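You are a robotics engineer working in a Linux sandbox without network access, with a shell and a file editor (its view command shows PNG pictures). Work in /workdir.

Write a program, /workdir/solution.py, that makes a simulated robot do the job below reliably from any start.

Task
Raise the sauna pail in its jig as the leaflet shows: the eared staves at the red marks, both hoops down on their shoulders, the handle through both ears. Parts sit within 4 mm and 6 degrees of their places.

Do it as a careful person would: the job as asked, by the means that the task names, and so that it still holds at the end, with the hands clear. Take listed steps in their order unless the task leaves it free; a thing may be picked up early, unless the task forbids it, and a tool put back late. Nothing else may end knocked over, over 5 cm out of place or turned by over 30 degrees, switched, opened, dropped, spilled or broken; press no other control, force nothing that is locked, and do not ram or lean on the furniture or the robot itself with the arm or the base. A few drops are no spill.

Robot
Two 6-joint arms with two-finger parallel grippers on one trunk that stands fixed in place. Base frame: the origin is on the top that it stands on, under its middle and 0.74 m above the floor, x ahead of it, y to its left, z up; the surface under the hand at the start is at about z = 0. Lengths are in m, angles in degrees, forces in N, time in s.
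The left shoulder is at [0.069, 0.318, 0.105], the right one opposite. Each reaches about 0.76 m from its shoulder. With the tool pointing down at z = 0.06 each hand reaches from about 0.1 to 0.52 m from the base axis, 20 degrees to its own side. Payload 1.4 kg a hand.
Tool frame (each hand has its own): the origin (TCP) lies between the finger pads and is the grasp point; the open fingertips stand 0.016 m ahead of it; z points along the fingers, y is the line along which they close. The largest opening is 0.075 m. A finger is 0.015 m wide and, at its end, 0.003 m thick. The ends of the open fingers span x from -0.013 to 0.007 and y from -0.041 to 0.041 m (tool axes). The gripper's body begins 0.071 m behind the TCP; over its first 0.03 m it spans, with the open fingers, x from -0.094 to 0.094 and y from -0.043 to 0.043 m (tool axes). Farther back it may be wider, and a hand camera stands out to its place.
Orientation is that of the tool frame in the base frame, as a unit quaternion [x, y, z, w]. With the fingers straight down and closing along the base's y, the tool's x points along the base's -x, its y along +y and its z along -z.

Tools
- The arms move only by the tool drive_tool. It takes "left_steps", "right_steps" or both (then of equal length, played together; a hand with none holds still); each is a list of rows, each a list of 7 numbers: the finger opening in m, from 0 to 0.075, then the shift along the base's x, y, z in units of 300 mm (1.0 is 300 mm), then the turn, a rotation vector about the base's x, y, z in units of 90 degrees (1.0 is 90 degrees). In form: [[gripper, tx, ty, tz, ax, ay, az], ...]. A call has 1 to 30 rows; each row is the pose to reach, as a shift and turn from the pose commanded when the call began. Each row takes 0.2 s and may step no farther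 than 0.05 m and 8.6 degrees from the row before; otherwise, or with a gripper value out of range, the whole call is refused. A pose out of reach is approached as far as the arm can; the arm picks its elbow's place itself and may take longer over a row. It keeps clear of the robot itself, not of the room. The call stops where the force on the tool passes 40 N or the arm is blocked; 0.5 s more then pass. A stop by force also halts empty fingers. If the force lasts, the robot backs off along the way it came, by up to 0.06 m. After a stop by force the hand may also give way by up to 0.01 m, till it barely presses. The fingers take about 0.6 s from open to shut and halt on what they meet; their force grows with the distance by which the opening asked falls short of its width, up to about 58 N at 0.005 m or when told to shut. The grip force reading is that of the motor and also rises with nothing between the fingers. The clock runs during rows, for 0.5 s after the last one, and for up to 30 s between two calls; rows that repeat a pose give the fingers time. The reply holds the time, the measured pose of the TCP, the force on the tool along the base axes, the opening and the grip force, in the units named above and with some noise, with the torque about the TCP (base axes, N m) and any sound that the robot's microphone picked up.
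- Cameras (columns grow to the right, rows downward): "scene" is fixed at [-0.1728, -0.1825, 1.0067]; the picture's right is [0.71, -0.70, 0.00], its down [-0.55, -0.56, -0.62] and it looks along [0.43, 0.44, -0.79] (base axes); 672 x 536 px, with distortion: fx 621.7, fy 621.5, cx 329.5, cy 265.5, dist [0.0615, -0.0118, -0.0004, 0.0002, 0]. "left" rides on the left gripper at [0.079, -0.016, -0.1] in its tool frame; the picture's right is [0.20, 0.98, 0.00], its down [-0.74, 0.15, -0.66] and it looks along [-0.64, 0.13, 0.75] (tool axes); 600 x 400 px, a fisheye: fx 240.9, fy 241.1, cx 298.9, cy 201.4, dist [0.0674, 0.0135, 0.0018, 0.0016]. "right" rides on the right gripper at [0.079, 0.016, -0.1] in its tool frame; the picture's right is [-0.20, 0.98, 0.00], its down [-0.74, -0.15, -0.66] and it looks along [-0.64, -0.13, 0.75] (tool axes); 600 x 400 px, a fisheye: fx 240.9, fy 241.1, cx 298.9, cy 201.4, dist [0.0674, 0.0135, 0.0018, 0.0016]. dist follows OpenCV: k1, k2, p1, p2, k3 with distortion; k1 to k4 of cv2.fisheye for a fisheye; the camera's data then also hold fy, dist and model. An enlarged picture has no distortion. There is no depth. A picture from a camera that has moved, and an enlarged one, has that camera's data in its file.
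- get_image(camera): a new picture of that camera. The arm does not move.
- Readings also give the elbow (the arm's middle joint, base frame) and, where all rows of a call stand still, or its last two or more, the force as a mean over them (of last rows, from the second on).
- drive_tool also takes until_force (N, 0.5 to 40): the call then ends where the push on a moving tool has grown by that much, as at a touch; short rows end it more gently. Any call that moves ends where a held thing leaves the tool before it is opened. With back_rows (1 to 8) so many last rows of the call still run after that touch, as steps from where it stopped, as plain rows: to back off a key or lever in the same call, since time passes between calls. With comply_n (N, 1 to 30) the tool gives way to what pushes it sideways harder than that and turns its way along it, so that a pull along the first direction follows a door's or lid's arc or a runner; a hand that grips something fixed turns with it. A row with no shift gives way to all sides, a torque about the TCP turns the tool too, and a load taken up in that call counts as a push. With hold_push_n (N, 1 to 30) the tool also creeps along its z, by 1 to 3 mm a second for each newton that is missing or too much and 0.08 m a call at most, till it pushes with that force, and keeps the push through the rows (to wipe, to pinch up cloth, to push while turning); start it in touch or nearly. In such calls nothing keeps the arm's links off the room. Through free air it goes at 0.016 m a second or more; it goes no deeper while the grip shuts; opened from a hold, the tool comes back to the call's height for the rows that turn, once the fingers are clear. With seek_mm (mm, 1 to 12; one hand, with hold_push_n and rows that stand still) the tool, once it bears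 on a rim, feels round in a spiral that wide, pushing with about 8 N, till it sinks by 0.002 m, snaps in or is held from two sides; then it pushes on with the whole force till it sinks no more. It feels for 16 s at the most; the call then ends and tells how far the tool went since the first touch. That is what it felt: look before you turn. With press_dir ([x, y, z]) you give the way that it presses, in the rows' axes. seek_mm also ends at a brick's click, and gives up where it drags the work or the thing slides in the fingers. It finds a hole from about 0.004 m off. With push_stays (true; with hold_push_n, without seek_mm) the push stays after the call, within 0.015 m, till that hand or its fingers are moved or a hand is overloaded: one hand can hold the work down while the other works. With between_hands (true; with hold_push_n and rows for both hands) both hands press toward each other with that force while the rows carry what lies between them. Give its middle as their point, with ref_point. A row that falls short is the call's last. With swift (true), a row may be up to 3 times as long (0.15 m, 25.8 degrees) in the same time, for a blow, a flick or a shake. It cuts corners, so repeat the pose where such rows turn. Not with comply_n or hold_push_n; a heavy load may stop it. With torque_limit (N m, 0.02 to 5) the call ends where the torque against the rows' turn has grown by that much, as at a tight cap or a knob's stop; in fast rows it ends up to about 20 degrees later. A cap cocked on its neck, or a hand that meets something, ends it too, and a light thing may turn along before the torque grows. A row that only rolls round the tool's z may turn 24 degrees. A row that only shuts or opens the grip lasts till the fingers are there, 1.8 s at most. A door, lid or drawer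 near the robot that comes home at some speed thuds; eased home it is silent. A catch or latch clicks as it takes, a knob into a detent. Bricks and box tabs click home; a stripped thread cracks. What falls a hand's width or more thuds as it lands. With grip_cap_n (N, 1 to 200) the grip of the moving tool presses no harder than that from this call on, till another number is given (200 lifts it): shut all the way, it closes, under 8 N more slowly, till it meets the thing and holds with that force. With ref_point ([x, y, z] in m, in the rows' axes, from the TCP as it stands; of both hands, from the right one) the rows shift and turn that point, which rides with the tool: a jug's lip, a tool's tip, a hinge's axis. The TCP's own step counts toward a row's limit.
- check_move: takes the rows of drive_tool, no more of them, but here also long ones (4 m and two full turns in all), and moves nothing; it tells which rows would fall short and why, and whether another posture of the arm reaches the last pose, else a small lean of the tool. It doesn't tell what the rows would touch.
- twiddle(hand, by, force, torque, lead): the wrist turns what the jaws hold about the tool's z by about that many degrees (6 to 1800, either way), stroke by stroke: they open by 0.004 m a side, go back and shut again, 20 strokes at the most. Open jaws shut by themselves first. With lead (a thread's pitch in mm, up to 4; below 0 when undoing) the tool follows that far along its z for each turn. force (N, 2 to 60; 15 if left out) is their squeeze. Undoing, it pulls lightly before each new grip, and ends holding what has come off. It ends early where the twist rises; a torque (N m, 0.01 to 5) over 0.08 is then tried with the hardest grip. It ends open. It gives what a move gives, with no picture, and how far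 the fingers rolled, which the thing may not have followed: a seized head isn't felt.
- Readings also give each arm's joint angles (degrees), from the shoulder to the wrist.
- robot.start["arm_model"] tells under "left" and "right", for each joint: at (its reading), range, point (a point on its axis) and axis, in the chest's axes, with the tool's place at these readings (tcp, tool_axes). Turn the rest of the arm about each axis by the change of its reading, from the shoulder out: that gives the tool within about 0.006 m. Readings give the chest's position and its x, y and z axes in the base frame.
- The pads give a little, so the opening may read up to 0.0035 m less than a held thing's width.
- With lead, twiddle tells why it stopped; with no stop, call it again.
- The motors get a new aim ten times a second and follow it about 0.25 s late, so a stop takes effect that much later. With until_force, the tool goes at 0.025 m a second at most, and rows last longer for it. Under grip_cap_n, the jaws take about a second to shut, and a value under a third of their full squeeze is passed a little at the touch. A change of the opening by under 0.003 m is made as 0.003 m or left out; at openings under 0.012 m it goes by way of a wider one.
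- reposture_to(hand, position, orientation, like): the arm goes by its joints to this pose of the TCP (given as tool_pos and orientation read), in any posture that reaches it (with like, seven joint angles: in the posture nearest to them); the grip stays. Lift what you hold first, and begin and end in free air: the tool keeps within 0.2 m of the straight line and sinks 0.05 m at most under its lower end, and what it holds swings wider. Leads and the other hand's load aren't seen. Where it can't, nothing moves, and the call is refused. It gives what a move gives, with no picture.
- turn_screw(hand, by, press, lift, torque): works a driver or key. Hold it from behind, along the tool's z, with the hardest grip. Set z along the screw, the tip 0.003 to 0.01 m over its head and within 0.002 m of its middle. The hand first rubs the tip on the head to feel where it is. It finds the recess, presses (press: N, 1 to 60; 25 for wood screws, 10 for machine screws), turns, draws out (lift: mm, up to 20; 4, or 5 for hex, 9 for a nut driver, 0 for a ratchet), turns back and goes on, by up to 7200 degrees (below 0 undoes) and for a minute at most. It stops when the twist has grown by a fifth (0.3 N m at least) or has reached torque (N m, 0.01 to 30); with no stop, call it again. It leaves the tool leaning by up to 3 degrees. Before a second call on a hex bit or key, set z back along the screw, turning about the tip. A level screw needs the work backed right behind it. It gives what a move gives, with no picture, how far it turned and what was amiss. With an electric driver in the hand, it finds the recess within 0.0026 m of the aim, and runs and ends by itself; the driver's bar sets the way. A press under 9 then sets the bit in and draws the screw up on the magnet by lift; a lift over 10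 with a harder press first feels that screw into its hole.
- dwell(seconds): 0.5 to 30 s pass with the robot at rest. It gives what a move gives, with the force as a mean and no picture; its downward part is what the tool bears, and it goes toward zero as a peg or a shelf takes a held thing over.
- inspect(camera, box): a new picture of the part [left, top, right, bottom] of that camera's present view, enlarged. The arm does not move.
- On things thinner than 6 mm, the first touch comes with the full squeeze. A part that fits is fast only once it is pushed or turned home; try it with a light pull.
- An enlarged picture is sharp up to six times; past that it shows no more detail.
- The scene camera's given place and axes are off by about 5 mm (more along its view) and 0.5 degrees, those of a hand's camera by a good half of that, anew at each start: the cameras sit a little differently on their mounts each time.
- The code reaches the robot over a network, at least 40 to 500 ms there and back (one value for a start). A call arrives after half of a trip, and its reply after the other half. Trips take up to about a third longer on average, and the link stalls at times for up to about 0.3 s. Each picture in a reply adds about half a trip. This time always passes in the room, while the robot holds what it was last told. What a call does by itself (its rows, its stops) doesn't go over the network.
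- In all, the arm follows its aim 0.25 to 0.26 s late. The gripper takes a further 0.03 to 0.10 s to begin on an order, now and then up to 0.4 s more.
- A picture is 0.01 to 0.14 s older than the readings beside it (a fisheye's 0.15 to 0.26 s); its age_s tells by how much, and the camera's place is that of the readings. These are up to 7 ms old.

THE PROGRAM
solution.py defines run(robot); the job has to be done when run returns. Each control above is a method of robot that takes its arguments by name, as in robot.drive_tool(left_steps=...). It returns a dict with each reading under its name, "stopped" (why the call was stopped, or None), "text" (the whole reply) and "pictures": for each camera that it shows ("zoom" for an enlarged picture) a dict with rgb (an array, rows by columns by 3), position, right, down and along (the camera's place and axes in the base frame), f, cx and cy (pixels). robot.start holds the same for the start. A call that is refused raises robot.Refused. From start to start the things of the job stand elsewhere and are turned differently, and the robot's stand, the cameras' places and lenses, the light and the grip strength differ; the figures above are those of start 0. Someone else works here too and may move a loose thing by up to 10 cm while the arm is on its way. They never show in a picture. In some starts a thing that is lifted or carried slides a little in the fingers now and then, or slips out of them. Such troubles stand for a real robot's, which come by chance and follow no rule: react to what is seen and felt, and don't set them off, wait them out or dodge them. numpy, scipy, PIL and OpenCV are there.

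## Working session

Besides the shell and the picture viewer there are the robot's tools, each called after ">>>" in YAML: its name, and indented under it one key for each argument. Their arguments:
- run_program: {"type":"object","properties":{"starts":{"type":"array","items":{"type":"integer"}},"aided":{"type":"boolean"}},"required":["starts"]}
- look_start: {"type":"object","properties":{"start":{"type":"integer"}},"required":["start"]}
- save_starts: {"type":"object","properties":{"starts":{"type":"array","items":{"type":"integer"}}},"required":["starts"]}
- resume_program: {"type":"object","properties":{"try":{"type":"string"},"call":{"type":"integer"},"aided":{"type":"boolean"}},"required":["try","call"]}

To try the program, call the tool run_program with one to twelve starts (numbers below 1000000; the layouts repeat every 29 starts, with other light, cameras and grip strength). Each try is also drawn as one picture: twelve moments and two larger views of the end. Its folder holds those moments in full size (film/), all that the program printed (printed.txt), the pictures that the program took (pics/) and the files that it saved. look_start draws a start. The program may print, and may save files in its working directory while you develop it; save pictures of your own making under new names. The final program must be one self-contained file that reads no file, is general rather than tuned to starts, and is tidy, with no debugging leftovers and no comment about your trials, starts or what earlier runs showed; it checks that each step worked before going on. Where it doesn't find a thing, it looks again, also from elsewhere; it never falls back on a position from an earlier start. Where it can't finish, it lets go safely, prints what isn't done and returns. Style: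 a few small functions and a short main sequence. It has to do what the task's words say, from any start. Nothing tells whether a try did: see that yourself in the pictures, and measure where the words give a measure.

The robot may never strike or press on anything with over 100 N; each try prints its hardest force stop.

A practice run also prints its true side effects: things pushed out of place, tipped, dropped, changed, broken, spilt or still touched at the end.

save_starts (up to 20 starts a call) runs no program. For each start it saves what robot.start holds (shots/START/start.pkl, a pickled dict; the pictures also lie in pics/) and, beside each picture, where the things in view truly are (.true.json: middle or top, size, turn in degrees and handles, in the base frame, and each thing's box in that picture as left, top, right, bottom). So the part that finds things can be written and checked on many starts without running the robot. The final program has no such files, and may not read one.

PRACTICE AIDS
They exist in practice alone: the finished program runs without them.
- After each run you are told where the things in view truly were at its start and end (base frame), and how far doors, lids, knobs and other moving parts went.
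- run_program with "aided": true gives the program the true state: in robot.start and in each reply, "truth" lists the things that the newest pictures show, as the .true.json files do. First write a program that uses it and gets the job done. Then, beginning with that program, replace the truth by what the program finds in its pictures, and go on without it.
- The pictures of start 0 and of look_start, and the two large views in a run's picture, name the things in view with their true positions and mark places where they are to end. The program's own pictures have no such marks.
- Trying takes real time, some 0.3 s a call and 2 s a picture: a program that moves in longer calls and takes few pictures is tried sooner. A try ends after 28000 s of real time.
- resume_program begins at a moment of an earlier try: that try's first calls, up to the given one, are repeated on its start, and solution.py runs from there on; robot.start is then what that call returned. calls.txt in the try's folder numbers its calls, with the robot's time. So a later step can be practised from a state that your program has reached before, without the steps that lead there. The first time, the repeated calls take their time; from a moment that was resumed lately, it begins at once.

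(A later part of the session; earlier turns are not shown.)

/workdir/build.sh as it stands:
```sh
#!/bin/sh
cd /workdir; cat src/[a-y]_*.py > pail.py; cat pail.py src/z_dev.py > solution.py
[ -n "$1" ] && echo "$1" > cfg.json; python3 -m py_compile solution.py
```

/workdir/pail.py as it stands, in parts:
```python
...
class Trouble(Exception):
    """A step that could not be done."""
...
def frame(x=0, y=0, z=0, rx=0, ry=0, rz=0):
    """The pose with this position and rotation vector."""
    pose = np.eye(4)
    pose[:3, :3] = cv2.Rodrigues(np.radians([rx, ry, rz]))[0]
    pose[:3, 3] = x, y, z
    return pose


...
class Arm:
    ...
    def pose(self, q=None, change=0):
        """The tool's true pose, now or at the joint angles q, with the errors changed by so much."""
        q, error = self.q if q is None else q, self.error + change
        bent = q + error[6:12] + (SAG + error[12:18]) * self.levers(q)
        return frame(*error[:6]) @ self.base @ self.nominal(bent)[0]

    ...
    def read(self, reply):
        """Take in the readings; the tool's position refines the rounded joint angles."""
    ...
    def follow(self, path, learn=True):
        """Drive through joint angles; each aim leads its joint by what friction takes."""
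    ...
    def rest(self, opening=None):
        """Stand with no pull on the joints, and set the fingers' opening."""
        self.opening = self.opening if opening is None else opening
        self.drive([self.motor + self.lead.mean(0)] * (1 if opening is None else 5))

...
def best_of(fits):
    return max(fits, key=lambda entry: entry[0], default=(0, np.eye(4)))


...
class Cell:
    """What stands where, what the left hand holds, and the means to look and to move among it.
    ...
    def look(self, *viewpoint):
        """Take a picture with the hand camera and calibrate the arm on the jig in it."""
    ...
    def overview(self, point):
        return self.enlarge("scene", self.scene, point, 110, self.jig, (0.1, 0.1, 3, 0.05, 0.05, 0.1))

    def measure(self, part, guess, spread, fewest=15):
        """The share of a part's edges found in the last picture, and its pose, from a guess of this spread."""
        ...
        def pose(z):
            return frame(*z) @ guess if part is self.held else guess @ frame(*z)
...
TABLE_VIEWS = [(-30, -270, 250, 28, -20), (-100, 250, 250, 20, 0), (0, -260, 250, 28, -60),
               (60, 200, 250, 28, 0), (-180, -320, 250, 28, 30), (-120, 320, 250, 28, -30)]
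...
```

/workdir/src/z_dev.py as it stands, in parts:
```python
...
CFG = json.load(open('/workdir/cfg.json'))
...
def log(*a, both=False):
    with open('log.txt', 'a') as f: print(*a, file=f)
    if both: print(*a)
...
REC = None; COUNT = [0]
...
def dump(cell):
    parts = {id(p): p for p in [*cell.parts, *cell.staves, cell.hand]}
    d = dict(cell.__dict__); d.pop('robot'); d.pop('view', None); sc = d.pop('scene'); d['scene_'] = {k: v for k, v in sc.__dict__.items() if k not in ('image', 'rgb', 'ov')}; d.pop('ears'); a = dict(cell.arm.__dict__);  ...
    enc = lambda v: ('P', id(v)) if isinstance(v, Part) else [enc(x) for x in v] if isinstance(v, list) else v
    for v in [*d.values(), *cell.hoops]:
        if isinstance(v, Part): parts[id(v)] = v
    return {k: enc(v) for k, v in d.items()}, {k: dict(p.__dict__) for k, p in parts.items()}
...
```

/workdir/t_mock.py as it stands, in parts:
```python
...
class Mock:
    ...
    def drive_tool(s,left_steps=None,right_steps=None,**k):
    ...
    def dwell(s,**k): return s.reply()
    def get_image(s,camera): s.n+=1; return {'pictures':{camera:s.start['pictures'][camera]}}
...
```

View /workdir/v/a.png

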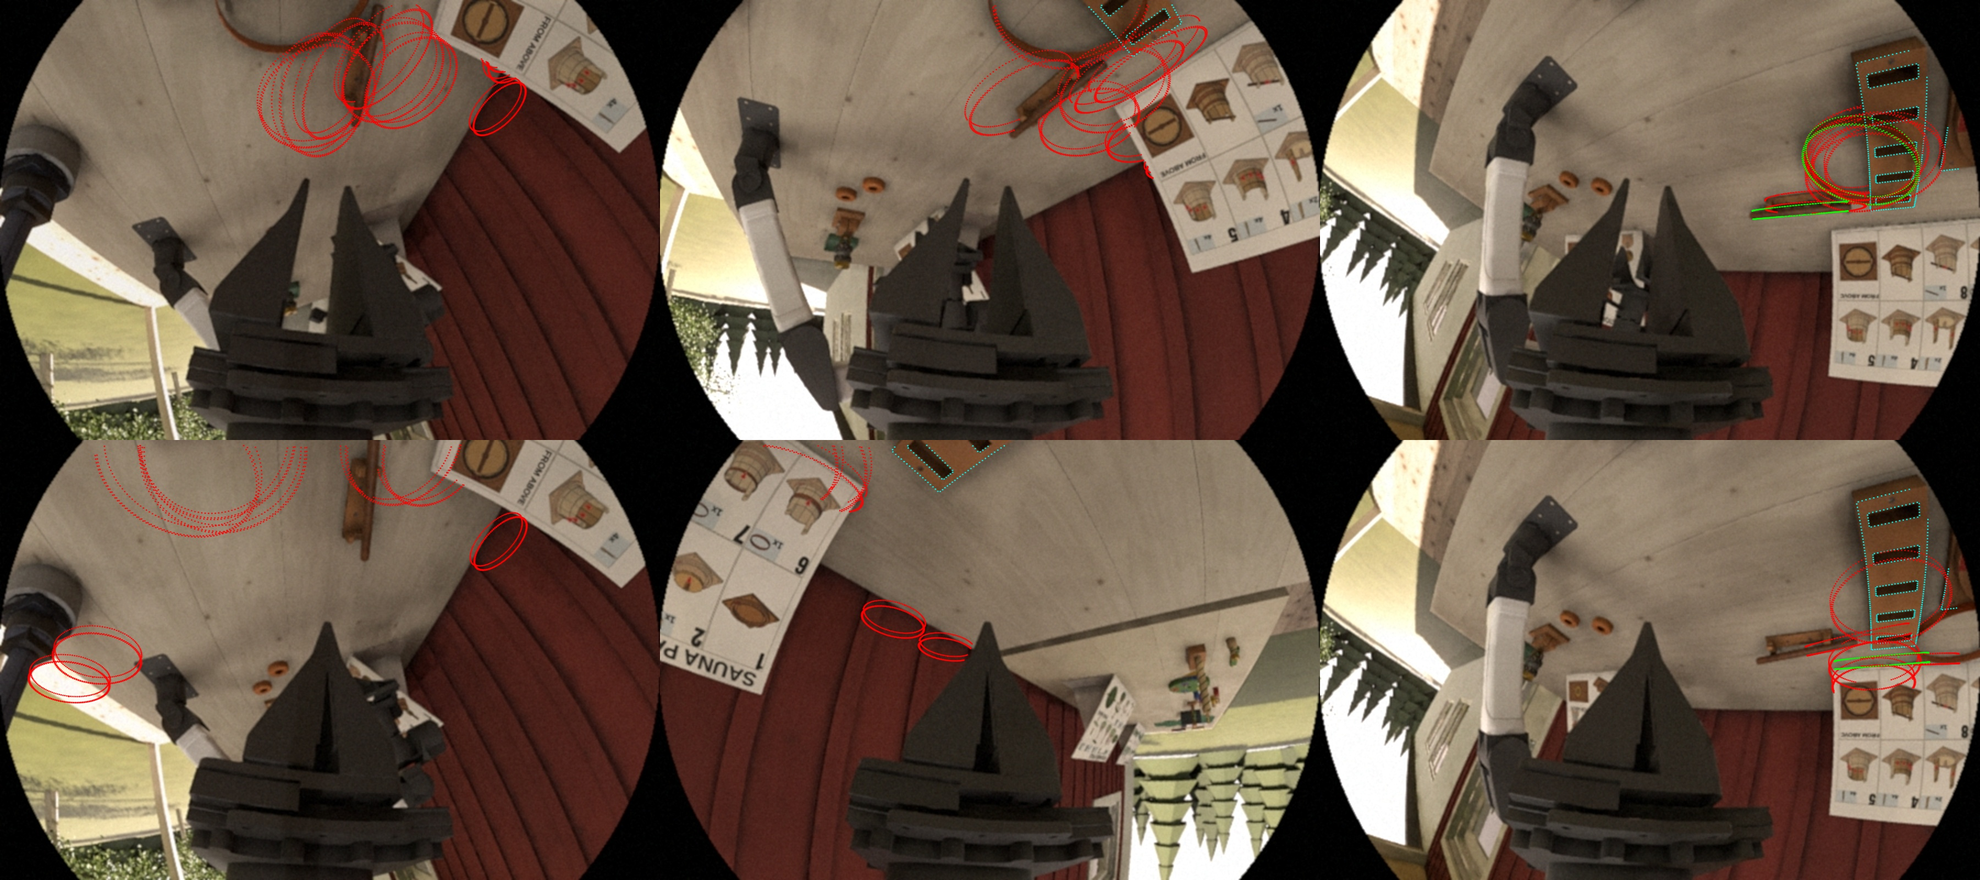

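```bash
cd /workdir; cat > x_drop.py <<'E'
DROPS = list(CFG['drops'])
_travel = Cell.travel
def travel(s, goal, margin=10):
    if s.held in s.hoops and margin == 12 and DROPS:
        f = DROPS.pop(0); arm = s.arm; follow = arm.follow
        def part(path):
            d = [norm((arm.pose(q) @ s.held.pose)[:2, 3]) for q in path]
            follow(path[:max(1, int(np.argmax(np.array(d) < f)))] if min(d) < f else path)
        arm.follow = part
        try: _travel(s, goal, margin)
        except Trouble: pass
        finally: del arm.follow
        log('   DROP', f, 'at call', REC.n, (arm.pose() @ s.held.pose)[:3, 3], both=True)
        s.robot.drive_tool(left_steps=[[0.008, 0, 0, 0, 0, 0, 0]] * 4); arm.opening = 0; arm.rest(0)
        raise Trouble('dropped')
    _travel(s, goal, margin)
Cell.travel = travel
_find = find
def find(cell, piece):
    if piece is not cell.fallen or not CFG.get('collect'): return _find(cell, piece)
    if piece in cell.parts: return
    data = dict(drop=piece.pose, views=[]); fits = []
    for vp in TABLE_VIEWS[:2]:
        cell.look(*vp)
        p = cell.robot.get_image(camera='scene')['pictures']['scene']
        true = [np.array(t['centre']) * 1000 - (300, 350, 0) for t in REC.truth if t['name'] == piece.name][0]
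        cell.overview(piece.pose[:3, 3] * (1, 1, 0)); v = cell.view
        data['views'].append(dict(wide=p, world=cell.scene.world, tool=cell.arm.pose(), zoom={k: x for k, x in v.__dict__.items() if k not in ('image', 'ov')}))
        CFG['verbose'] = CFG['overlay'] = 0
        fits += [cell.measure(piece, frame(*true, rz=a) @ frame(rx=t) @ frame(z=-piece.height / 2), (1.5, 1.5, 1.5, 4, 4, .01), 150) for t in (0, 10, 20, 32, 45, 60) for a in range(0, 360 if t else 1, 30)]
        CFG['verbose'] = CFG['overlay'] = 1
    share, piece.pose = best_of(fits); data.update(true=true, pose=piece.pose)
    pickle.dump(data, open(f'drop{REC.n}.pkl', 'wb'))
    log('   TRUE', REC.n, true, round(share, 2), 'tilt', np.degrees(np.arccos(piece.pose[2, 2])).round(), both=True)
    piece.spread = (4, 4, 4, 2, 2, 0.01); cell.parts.append(piece)
def persist(cell, step, *a):
    left = 2
    while left:
        n = len(DROPS)
        try: step(cell, *a); return True
        except (Trouble, cell.robot.Refused) as t:
            print('Trouble:', t); cell.arm.read(cell.robot.dwell(seconds=1)); left = 2 if len(DROPS) < n else left - 1
    return False
E
./build.sh '{"keep":0,"extra":"/workdir/x_drop.py","resume":"/workdir/runs/031_start6/ck15.pkl","drops":[220,180,150,130,110,90,70,50,30,10],"collect":1,"stop":17}'
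```

```text
(no output)
```

>>> resume_program:
  try: "031_start6"
  call: 481
  aided: true

```text
start 6: the program ran to its end; ended at 1078 s after 124 calls; force stops 0; side effects: none; picture: runs/033_start6/film.png
truly, at the start (base frame, m): pail bottom middle [0.486, 0.691, 0.025], turned -78.0 degrees; plain stave middle [0.226, 0.52, 0.069], turned -90.0 degrees; plain stave middle [0.278, 0.52, 0.069], turned -90.0 degrees; plain stave middle [0.33, 0.52, 0.069], turned -90.0 degrees; plain stave middle [0.382, 0.52, 0.069], turned -90.0 degrees; eared stave middle [0.434, 0.52, 0.1], turned -90.0 degrees; plain stave middle [0.226, 0.18, 0.069], turned -90.0 degrees; plain stave middle [0.278, 0.18, 0.069], turned -90.0 degrees; plain stave middle [0.33, 0.18, 0.069], turned -90.0 degrees; plain stave middle [0.382, 0.18, 0.069], turned -90.0 degrees; eared stave middle [0.434, 0.18, 0.1], turned -90.0 degrees; broad hoop middle [0.278, 0.715, 0.011], turned -75.0 degrees; narrow hoop middle [0.179, 0.033, 0.007], turned -99.0 degrees; pail handle middle [0.44, 0.025, 0.027], turned -90.0 degrees; new leather middle [0.3, -0.365, 0.008], turned -90.0 degrees; new leather middle [0.25, -0.44, 0.008], turned -90.0 degrees
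truly, at the end (base frame, m): pail bottom middle [0.3, 0.35, 0.047], turned -90.0 degrees; plain stave middle [0.257, 0.41, 0.075], turned -144.0 degrees; plain stave middle [0.343, 0.409, 0.075], turned 144.0 degrees; plain stave middle [0.23, 0.373, 0.075], turned -109.0 degrees; plain stave middle [0.37, 0.373, 0.075], turned 108.0 degrees; eared stave middle [0.3, 0.423, 0.106], turned 180.0 degrees; plain stave middle [0.23, 0.327, 0.075], turned -72.0 degrees; plain stave middle [0.256, 0.29, 0.075], turned -35.0 degrees; plain stave middle [0.344, 0.29, 0.075], turned 36.0 degrees; plain stave middle [0.37, 0.327, 0.075], turned 72.0 degrees; eared stave middle [0.3, 0.281, 0.106], turned 0.0 degrees; broad hoop middle [0.3, 0.35, 0.055], turned -61.0 degrees; narrow hoop middle [0.36, 0.287, 0.087], turned 59.0 degrees; pail handle middle [0.437, 0.026, 0.031], turned -94.0 degrees; new leather middle [0.3, -0.365, 0.008], turned -90.0 degrees; leaflet middle [0.639, 0.283, 0.133], turned -89.0 degrees
   DROP 220 at call 502 [  23.41 -219.72  182.52]
Trouble: dropped
   TRUE 514 [  16. -279.   21.] 0.72 tilt 11.0
   DROP 180 at call 530 [  70.38 -173.59  196.98]
   !! 531 None ['heard: thud']
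Trouble: dropped
   TRUE 542 [  69. -167.   35.] 0.72 tilt 1.0
   !! 555 stopped in row 6 (left hand): the held thing left the tool; the commanded pose is now the measured one []
   TROUBLE at call 555: the arm was stopped: stopped in row 6 (left hand): the held thing left the tool; the commanded pose is now the measured one
   DROP 150 at call 555 [ 102.3  -189.7    83.46]
Trouble: dropped
   TRUE 567 [  96. -182.   36.] 0.77 tilt 0.0
   DROP 130 at call 580 [  43.59 -122.13  216.03]
Trouble: dropped
   TRUE 592 [ 60. -63.  87.] 0.85 tilt 69.0
   TROUBLE at call 597: a pose is out of reach
Trouble: a pose is out of reach
   TROUBLE at call 603: a pose is out of reach
Trouble: a pose is out of reach
NOT DONE the narrow hoop
== end: call 605, 490s cpu 63 15:481
```

```bash
cd /workdir && ls src runs | head -100 && wc -l src/*.py && cat cfg.json
```

```text
runs:
003_start10
004_start10
005_start5
006_start10
007_start10
007_start2
008_start10
009_start10
010_start10
011_start10
012_start10
013_start10
014_start10
015_start10
016_start10
017_start10
018_start10
019_start10
020_start10
021_start10
022_start10
023_start10
024_start12
024_start22
024_start28
025_start0
025_start11
025_start14
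025_start3
025_start6
025_start7
025_start8
025_start9
026_start7
027_start7
028_start7
029_start11
030_start0
030_start10
030_start12
030_start14
030_start2
030_start22
030_start28
030_start3
030_start5
030_start6
030_start8
030_start9
031_start0
031_start10
031_start11
031_start12
031_start14
031_start2
031_start22
031_start3
031_start5
031_start6
031_start7
031_start9
032_start6
033_start6

src:
a_geo.py
b_models.py
c_vision.py
d_arm.py
e_cell.py
f_find.py
g_job.py
z_dev.py
  143 src/a_geo.py
  102 src/b_models.py
  144 src/c_vision.py
  218 src/d_arm.py
  148 src/e_cell.py
   95 src/f_find.py
  344 src/g_job.py
  120 src/z_dev.py
 1314 total
{"keep":0,"extra":"/workdir/x_drop.py","resume":"/workdir/runs/031_start6/ck15.pkl","drops":[220,180,150,130,110,90,70,50,30,10],"collect":1,"stop":17}
```

```bash
cd /workdir && cat src/a_*.py src/b_*.py src/c_*.py
```

```text
"""Raise the sauna pail in its jig with the left arm.

Lengths are in mm and angles in degrees. Poses are 4x4 matrices in the jig's frame: the origin
lies under the jig's middle and the red marks lie on the y axis. Models of the parts are fitted
to the edges in the hand camera's pictures; the same fits keep the arm's own errors calibrated.
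"""
import contextlib
import functools
import itertools

import cv2
import numpy as np
from numpy.linalg import inv, norm
from scipy.ndimage import gaussian_filter1d
from scipy.spatial import ConvexHull
from scipy.spatial.transform import Rotation

RNG = np.random.default_rng(0)


class Trouble(Exception):
    """A step that could not be done."""


def require(condition, complaint):
    if not condition:
        raise Trouble(complaint)


# ---------------------------------------------------------------- poses

def frame(x=0, y=0, z=0, rx=0, ry=0, rz=0):
    """The pose with this position and rotation vector."""
    pose = np.eye(4)
    pose[:3, :3] = cv2.Rodrigues(np.radians([rx, ry, rz]))[0]
    pose[:3, 3] = x, y, z
    return pose


def offset(a, b):
    """The shift and the rotation vector that lead from pose b to pose a."""
    turn = cv2.Rodrigues(a[:3, :3] @ b[:3, :3].T)[0].ravel()
    return np.r_[a[:3, 3] - b[:3, 3], np.degrees(turn)]


def moved(pose, step):
    """The pose after a shift and a turn about its own origin, both in the outer axes."""
    result = frame(0, 0, 0, *step[3:]) @ pose
    result[:3, 3] = pose[:3, 3] + step[:3]
    return result


def near(pose, goal, distance, angle):
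    miss = offset(pose, goal)
    return norm(miss[:3]) < distance and norm(miss[3:]) < angle


def raised(pose, height):
    return frame(z=height) @ pose


def apply(pose, points):
    return points @ pose[:3, :3].T + pose[:3, 3]


def unit(vectors):
    return vectors / (norm(vectors, axis=-1, keepdims=True) + 1e-12)


# ---------------------------------------------------------------- shapes

def trace(points, closed=True, radius=0, spacing=4):
    """Samples along a polyline, as rows of position, direction and radius (for a rod's outline)."""
    points = np.array(points, float)
    ends = np.roll(points, -1, axis=0) if closed else points[1:]
    rows = []
    for a, b in zip(points, ends):
        count = int(norm(b - a) / spacing) + 1
        rows += [[*(a + (b - a) * (i + 0.5) / count), *unit(b - a), radius] for i in range(count)]
    return np.array(rows)


def arc(radius, z, count=120, start=0, end=360):
    angles = np.radians(np.linspace(start, end, count, endpoint=end - start < 360))
    return np.c_[radius * np.cos(angles), radius * np.sin(angles), np.full(count, z)]


def circle(radius, z):
    return trace(arc(radius, z, max(24, int(radius * 1.6))))


def decagon(apothem, z):
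    return arc(apothem / np.cos(np.radians(18)), z, 10)


def rectangle(x0, x1, y0, y1, z):
    return np.array([(x0, y0, z), (x1, y0, z), (x1, y1, z), (x0, y1, z)], float)


def box(x0, x1, y0, y1, z0, z1):
    return rectangle(x0, x1, y0, y1, z0), rectangle(x0, x1, y0, y1, z1)


def ring(inner, outer, z0, z1):
    """A ring as a list of convex blocks."""
    return [[np.r_[arc(inner + 0.4, z, 2, a, a + 15), arc(outer, z, 2, a + 15, a)] for z in (z0, z1)]
            for a in range(0, 360, 15)]


class Part:
    """A rigid thing: convex blocks (each a lower and an upper outline) and the edges that show."""

    def __init__(self, name, blocks, edges=(), pose=np.eye(4)):
        self.name, self.pose = name, pose
        self.edges = np.vstack([np.zeros((0, 7)), *edges])
        hulls = [np.unique(ConvexHull(np.vstack(b)).equations.round(4), axis=0) for b in blocks]
        self.planes = np.array([np.resize(h, (max(map(len, hulls)), 4)) for h in hulls])
        lines = [line for block in blocks for line in (*block, *zip(*block))]
        wire = np.vstack([np.r_[trace(line, len(line) > 2)[:, :3], line] for line in lines])
        self.wire = wire[np.unique((wire / 2.5).round(), axis=0, return_index=True)[1]]
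        self.middle, self.half = (wire.max(0) + wire.min(0)) / 2, np.ptp(wire, axis=0) / 2

    def distance(self, points, limit):
        """The least distance of these points (in the part's frame) from the part, up to a limit."""
        points = points[(abs(points - self.middle) < self.half + limit).all(1)]
        return (self.planes[..., :3] @ points.T + self.planes[..., 3:]).max(1).min(initial=limit)

    def hides(self, eye, points):
        """Which of the points (in the part's frame) the part hides from the eye."""
        height = self.planes[..., :3] @ eye[:, None] + self.planes[..., 3:] + 0.3
        slope = self.planes[..., :3] @ (points - eye).T + 1e-9
        entry = np.where(slope < 0, -height / slope, 0).max(1)
        leave = np.where(slope > 0, -height / slope, 1).min(1)
        return ((entry > 0) & (entry < np.minimum(leave, 1))).any(0)


def gap(a, pose_a, b, pose_b, limit):
    """The clearance between two parts, up to a limit."""
    a_in_b = inv(pose_b) @ pose_a
    if (abs(apply(a_in_b, a.middle) - b.middle) > b.half + abs(a_in_b[:3, :3]) @ a.half + limit).any():
        return limit
    return min(b.distance(apply(a_in_b, a.wire), limit), a.distance(apply(inv(a_in_b), b.wire), limit))


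# ---------------------------------------------------------------- the kit and the hand

FLOOR, PLATFORM, RIM = 12, 22, 28          # the jig's groove floor, middle and ring
INSIDE, STAVE_TOP, HOLE = 66, 125, 168.5   # a stave's inner face, top and ear hole
ON_TABLE = (5, 5, 1, 0.3, 0.3, 4)          # the spread of a first guess at a level thing's pose
CRADLE = (140, -415, 27)                   # where the cradle holds the handle's near end
SLOTS = [(x, y) for y in (170, -170) for x in (-74, -22, 30, 82, 134)]
MOUNT = frame(79, -16.4, -100.8)
MOUNT[:3, :3] = [[0.2037, -0.7380, -0.6433], [0.9790, 0.1535, 0.1339], [0, -0.6571, 0.7538]]


class Piece(Part):
    """A part of the pail, with its width in the fingers, how loosely it lies and how it may be turned."""

    def __init__(self, name, blocks, edges, width, spread, turns=(), pose=np.eye(4)):
        super().__init__(name, blocks, edges, pose)
        self.width, self.spread, self.turns = width, spread, turns


def make_jig():
    """The jig with its two racks and the handle's cradle."""
    blocks = [box(-99.9, 99.9, -99.9, 99.9, 0, FLOOR - 0.6), (decagon(65.6, 0), decagon(65.6, PLATFORM)),
              *ring(82.5, 96, 0, RIM), box(125, 155, -384, -266, 0, 19)]
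    edges = [trace(blocks[0][1]), trace(blocks[1][1]), circle(96, RIM), circle(83.55, RIM)]
    edges += [trace(rectangle(-16, 16, 84.5 * s, 94.65 * s, RIM)) for s in (1, -1)]
    for y in (170, -170):
        blocks.append(box(-98, 158, y - 35, y + 35, 0, RIM))
        edges.append(trace(blocks[-1][1]))
    edges += [trace(rectangle(x - 8.3, x + 8.3, y - 26.3, y + 26.3, RIM)) for x, y in SLOTS]
    return Part("jig", blocks, edges)


def make_leaflet():
    face = [(0, -210, 0), (0, 210, 0), (140, 210, 270), (140, -210, 270)]
    tent = rectangle(0, 200, -210, 210, 0), rectangle(140, 144, -210, 210, 270)
    return Part("leaflet", [tent], [trace(face)])


def in_rack(slot):
    return frame(SLOTS[slot][0] + 7.4, SLOTS[slot][1], 6.2, rz=180)


def make_stave(eared, pose):
    """The origin is the middle of the foot's inner edge; x points out of the pail."""
    def outline(radius, z, inner=INSIDE):
        flat = [(inner, 0.321 * inner, z), (inner, -0.321 * inner, z)]
        return np.r_[arc(radius, z, 7, -17.83, 17.83), flat] - (INSIDE, 0, 0)
    steps = [(80.8, 2, 32), (77.7, 32, 92), (74.2, 92, 122.5)]
    blocks = [(outline(r, z0), outline(r, z1)) for r, z0, z1 in steps]
    blocks += [(outline(78.8, 0, INSIDE + 2), blocks[0][0]), (blocks[2][1], outline(72, STAVE_TOP))]
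    edges = [trace(cut[:7], False) for block in blocks[:3] for cut in block]
    edges += [trace([low[i], high[i]], False) for low, high in blocks[:3] for i in (0, 6, 7, 8)]
    edges += [trace(blocks[0][0][7:], False), trace(blocks[4][1])]
    edges += [trace(cut[side], False, spacing=1) for cut in (blocks[3][0], blocks[4][1]) for side in ([6, 7], [8, 0])]
    if eared:
        head = [(0, -16, STAVE_TOP), *[(0, y, 174 + z) for z, y, _ in arc(16, 0, 11, -90, 90)], (0, 16, STAVE_TOP)]
        blocks.append((np.array(head), np.add(head, (7, 0, 0))))
        edges += [trace(face[side], False) for face in blocks[-1] for side in (slice(2), slice(-2, None))]
        edges += [trace([(x, y, HOLE + z) for y, z, _ in arc(7.65, 0, 24)]) for x in (0, 7)]
    return Piece("eared stave" if eared else "plain stave", blocks, edges, 8, (0.7, 0.2, 0.2, 0.05, 0.2, 1.5), pose=pose)


def make_bottom():
    blocks = [(decagon(65.6, 0), decagon(65.6, 11.5)), (arc(11.2, 11.5, 12), arc(11.2, 48.5, 12))]
    edges = [trace(blocks[0][0]), trace(blocks[0][1])]
    edges += [trace([(0, 0, 13), (0, 0, 46)], False, r, spacing=2) for r in (10.7, -10.7)]
    return Piece("bottom", blocks, edges, 22, ON_TABLE, range(0, 36, 6))


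def make_hoop(name, inner, height):
    edges = [circle(r, z) for r in (inner, inner + 1.8) for z in (0, height)]
    hoop = Piece(name, ring(inner, inner + 1.8, 0, height), edges, 2, (5, 5, 1, 0.3, 0.3, 0.01), [0])
    hoop.inner, hoop.height = inner, height
    return hoop


def make_handle():
    """The origin is the middle of the near end; the rod runs along y."""
    cuts = [arc(radius, y, 16)[:, [0, 2, 1]] for y, radius in ((0, 5.1), (2, 7), (178, 7), (180, 5.1))]
    edges = [trace([(0, 2, 0), (0, 178, 0)], False, r, spacing=2) for r in (7, -7)]
    edges += [trace(cut, spacing=1.5) for cut in cuts]
    return Piece("handle", list(zip(cuts, cuts[1:])), edges, 14, (3, 3, 1, 0.3, 0.01, 2), range(-15, 16, 3))


@functools.cache
def make_hand(opening):
    """The gripper and its camera in the tool's frame."""
    profile = [(16, -8, 5, 3), (1, -21, 5, 5.2), (-14, -33, 5, 8.6), (-26, -50, 5, 13.4),
               (-40, -94, 6, 19.5), (-65, -96, 8, 22)]
    blocks = [box(-96, 8, -43, 43, -101, -65), box(-80, -8, -36, 36, -200, -101),
              box(66, 106, -36, 4, -124, -81), box(-15, 70, -26, -6, -135, -108)]
    edges = []
    for side in (1, -1):
        y = opening / 2
        cuts = [rectangle(x0, x1, side * y, side * (y + thick), z) for z, x0, x1, thick in profile]
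        blocks += zip(cuts, cuts[1:])
        outer = [(4.45, 4.59, 13), (4.51, 6.56, 2), (4.46, 8.79, -10), (4.84, 14.63, -25), (4.94, 21.95, -43)]
        inner = [(-13.58, 1.62, 12), (-21.49, 1.62, 3), (-27.32, 1.62, -6), (-33.44, 1.62, -15)]
        edges += [trace(np.add(line, (0, y, 0)) * (1, side, 1), False) for line in (outer, inner)]
    return Part("hand", blocks, edges)


# ---------------------------------------------------------------- pictures

class View:
    """A picture and its lens. Points and edges are given in the camera's frame.

    Whoever takes the picture sets world and tool: the jig's and the left tool's pose in that frame.
    """

    def __init__(self, picture):
        self.fisheye = picture.get("model") == "fisheye"
        self.bend = picture.get("dist", [0])[:4 if self.fisheye else 2]
        self.focal = np.array([picture["f"], picture.get("fy", picture["f"])])
        self.centre = np.array([picture["cx"], picture["cy"]])
        self.stated = frame(*np.multiply(picture["position"], 1000))
        self.stated[:3, :3] = np.transpose([picture[k] for k in ("right", "down", "along")])
        self.world = self.tool = inv(self.stated)
        self.image = cv2.GaussianBlur(picture["rgb"].astype(np.float32) + 25, (0, 0), 0.7)

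    def project(self, points):
        flat = points[..., :2] / np.maximum(points[..., 2:], 1)
        radius = norm(flat, axis=-1, keepdims=True) + 1e-9
        angle = np.arctan(radius) if self.fisheye else np.minimum(radius, 1.2)
        stretch = np.polyval([*self.bend[::-1], 1], angle ** 2)
        return flat / radius * angle * stretch * self.focal + self.centre

    def inside(self, pixels):
        framed = ((pixels > 4) & (pixels < np.subtract(self.image.shape[1::-1], 5))).all(-1)
        return framed & (norm(pixels - self.centre, axis=-1) < (285 if self.fisheye else np.inf))

    def outline(self, edges, pose):
        """The points, pixels and pixel normals of a part's edge samples."""
        points, along = apply(pose, edges[:, :3]), edges[:, 3:6] @ pose[:3, :3].T
        points = points + edges[:, 6:] * unit(np.cross(along, points))
        pixels = self.project(points)
        return points, pixels, unit(self.project(points + 0.1 * along) - pixels)[:, ::-1] * (1, -1)

    def contrast(self, pixels, normals, reach):
        """The colour contrast across each edge sample, in half-pixel steps to either side."""
        steps = np.arange(-reach - 1, reach + 1.1, 0.5)[:, None, None]
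        beside = np.array([-1.5, 0, 1.5])[:, None] * (normals[:, ::-1] * (1, -1))[:, None, None]
        grid = pixels[:, None, None] + steps * normals[:, None, None] + beside
        grid = grid.reshape(len(pixels), -1, 2).astype(np.float32)
        colour = cv2.remap(self.image, grid, None, cv2.INTER_LINEAR, borderMode=cv2.BORDER_REPLICATE)
        colour = colour.reshape(len(pixels), -1, 3, 3).mean(2)
        return norm((colour[:, 2:] - colour[:, :-2]) / colour.mean(1, keepdims=True), axis=2)

    def visible(self, edges, pose, scenery):
        """The edge samples that none of the scenery (pairs of part and pose) hides."""
        points, pixels, _ = self.outline(edges, pose)
        shown = self.inside(pixels) & (points[:, 2] > 10)
        for part, place in scenery:
            back = inv(place)
            shown[shown] = ~part.hides(back[:3, 3], apply(back, points[shown]))
        return edges[shown]


def best_shift(contrast, slopes):
    """The change of parameters, of unit spread, that lays the edges on most contrast."""
    _, sizes, axes = np.linalg.svd(slopes, full_matrices=False)
    axes = axes[:6]
    slopes = slopes @ axes.T
    mean, cov = np.zeros(len(axes)), np.eye(len(axes))
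    for _ in range(6):
        tries = RNG.multivariate_normal(mean, cov, 1500)
        blur = np.median(np.sqrt(np.sum(slopes @ cov * slopes, axis=1)))
        soft = gaussian_filter1d(np.minimum(contrast, 0.2), max(1, blur / 2), axis=1)
        index = np.clip(2 * tries @ slopes.T + soft.shape[1] / 2, 0, soft.shape[1] - 1).astype(int)
        score = soft[np.arange(len(soft)), index].mean(1) - 0.0003 * np.sum(tries ** 2, axis=1)
        best = tries[np.argsort(-score)[:40]]
        mean, cov = best.mean(0), 1.3 * np.cov(best.T)
    return mean @ axes


def nearest_edges(contrast, reach):
    """How far off the nearest clear edge lies from each sample, and whether there is one."""
    steps = np.arange(-reach, reach + 0.1, 0.5)
    before, here, after = contrast[:, :-2], contrast[:, 1:-1], contrast[:, 2:]
    peaks = (here > after) & (here >= before) & (here > 0.03)
    score = peaks * np.minimum(here, 0.15) * np.exp(-(steps / reach) ** 2)
    between = 0.25 * (before - after) / np.minimum(before - 2 * here + after, -1e-9)
    return (steps + between)[np.arange(len(score)), score.argmax(1)], peaks.any(1)


def fit(view, part, place, cov, scenery, fewest=15):
    """Fit parameters, of prior covariance cov, on which the part's pose place(parameters) depends.

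    Returns the parameters, their covariance and the share of the part's edges that were found.
    """
    root = np.linalg.cholesky(cov)
    eye = np.eye(len(cov))
    guess = np.zeros(len(cov))
    for scale, reach in [(1, 0), (0.5, 0), (0.25, 0), (0, 3), (0, 2), (0, 2)]:
        pose = place(root @ guess)
        edges = view.visible(part.edges, pose, scenery(pose))
        if len(edges) < fewest:
            return root @ guess, cov, 0
        edges = RNG.permutation(edges)[:400 if scale else 1000]
        _, pixels, normals = view.outline(edges, pose)
        shifted = [view.outline(edges, place(root @ (guess + 0.01 * e)))[1] for e in eye]
        slopes = 100 * np.sum((shifted - pixels) * normals, axis=2).T
        spread = scale * np.median(norm(slopes, axis=1))
        if spread > 1:
            contrast = view.contrast(pixels, normals, min(60, int(3 * spread) + 3))
            guess += scale * best_shift(contrast, scale * slopes)
        elif reach:
            misses, found = nearest_edges(view.contrast(pixels, normals, reach), reach)
            step = 0 * guess
            for _ in range(6):
                weights = found / (1 + (4 * (misses - slopes @ step) / reach) ** 2) * 16 / np.sqrt(len(edges))
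                information = eye + slopes.T * weights @ slopes
                step = np.linalg.solve(information, slopes.T * weights @ misses - guess)
            guess += step
    share = np.mean(found & (abs(misses - slopes @ step) < 0.7))
    return root @ guess, root @ inv(information) @ root.T, share


def scan(view, part, spots, attitudes, count=3):
    """The likeliest poses of a part that lies at one of the spots in one of the attitudes."""
    across, down = (cv2.Sobel(np.log(view.image), cv2.CV_32F, *d) / 8 for d in ((1, 0), (0, 1)))
    angles = np.arange(12) * np.pi / 12
    maps = np.array([norm(across * np.cos(a) + down * np.sin(a), axis=2) for a in angles])
    maps = np.clip(maps - 2 * np.roll(maps, 6, axis=0), 0, 0.08)
    maps = np.array([cv2.GaussianBlur(cv2.dilate(m, np.ones((3, 3))), (0, 0), 1) for m in maps])
    spots = spots[view.inside(view.project(apply(view.world, spots)))]
    spots, which = np.tile(spots, (len(attitudes), 1)), np.repeat(range(len(attitudes)), len(spots))
    scores = np.zeros(len(spots))
    for i, edge in enumerate(RNG.permutation(part.edges)[:150]):
        if i % 15 == 14:
            keep = np.argsort(-scores)[:max(2000, len(scores) // 3)]
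            spots, which, scores = spots[keep], which[keep], scores[keep]
        edges = np.array([[*apply(pose, edge[:3]), *pose[:3, :3] @ edge[3:6], edge[6]] for pose in attitudes])[which]
        edges[:, :3] += spots
        _, pixels, normals = view.outline(edges, view.world)
        seen = view.inside(pixels)
        column, row = pixels[seen].round().astype(int).T
        scores[seen] += maps[np.round(np.arctan2(*normals[seen].T[::-1]) * 12 / np.pi).astype(int) % 12, row, column]
    poses = []
    while scores.any() and len(poses) < count:
        best = scores.argmax()
        poses.append(frame(*spots[best]) @ attitudes[which[best]])
        scores[norm(spots - spots[best], axis=1) < 30] = 0
    return poses
```

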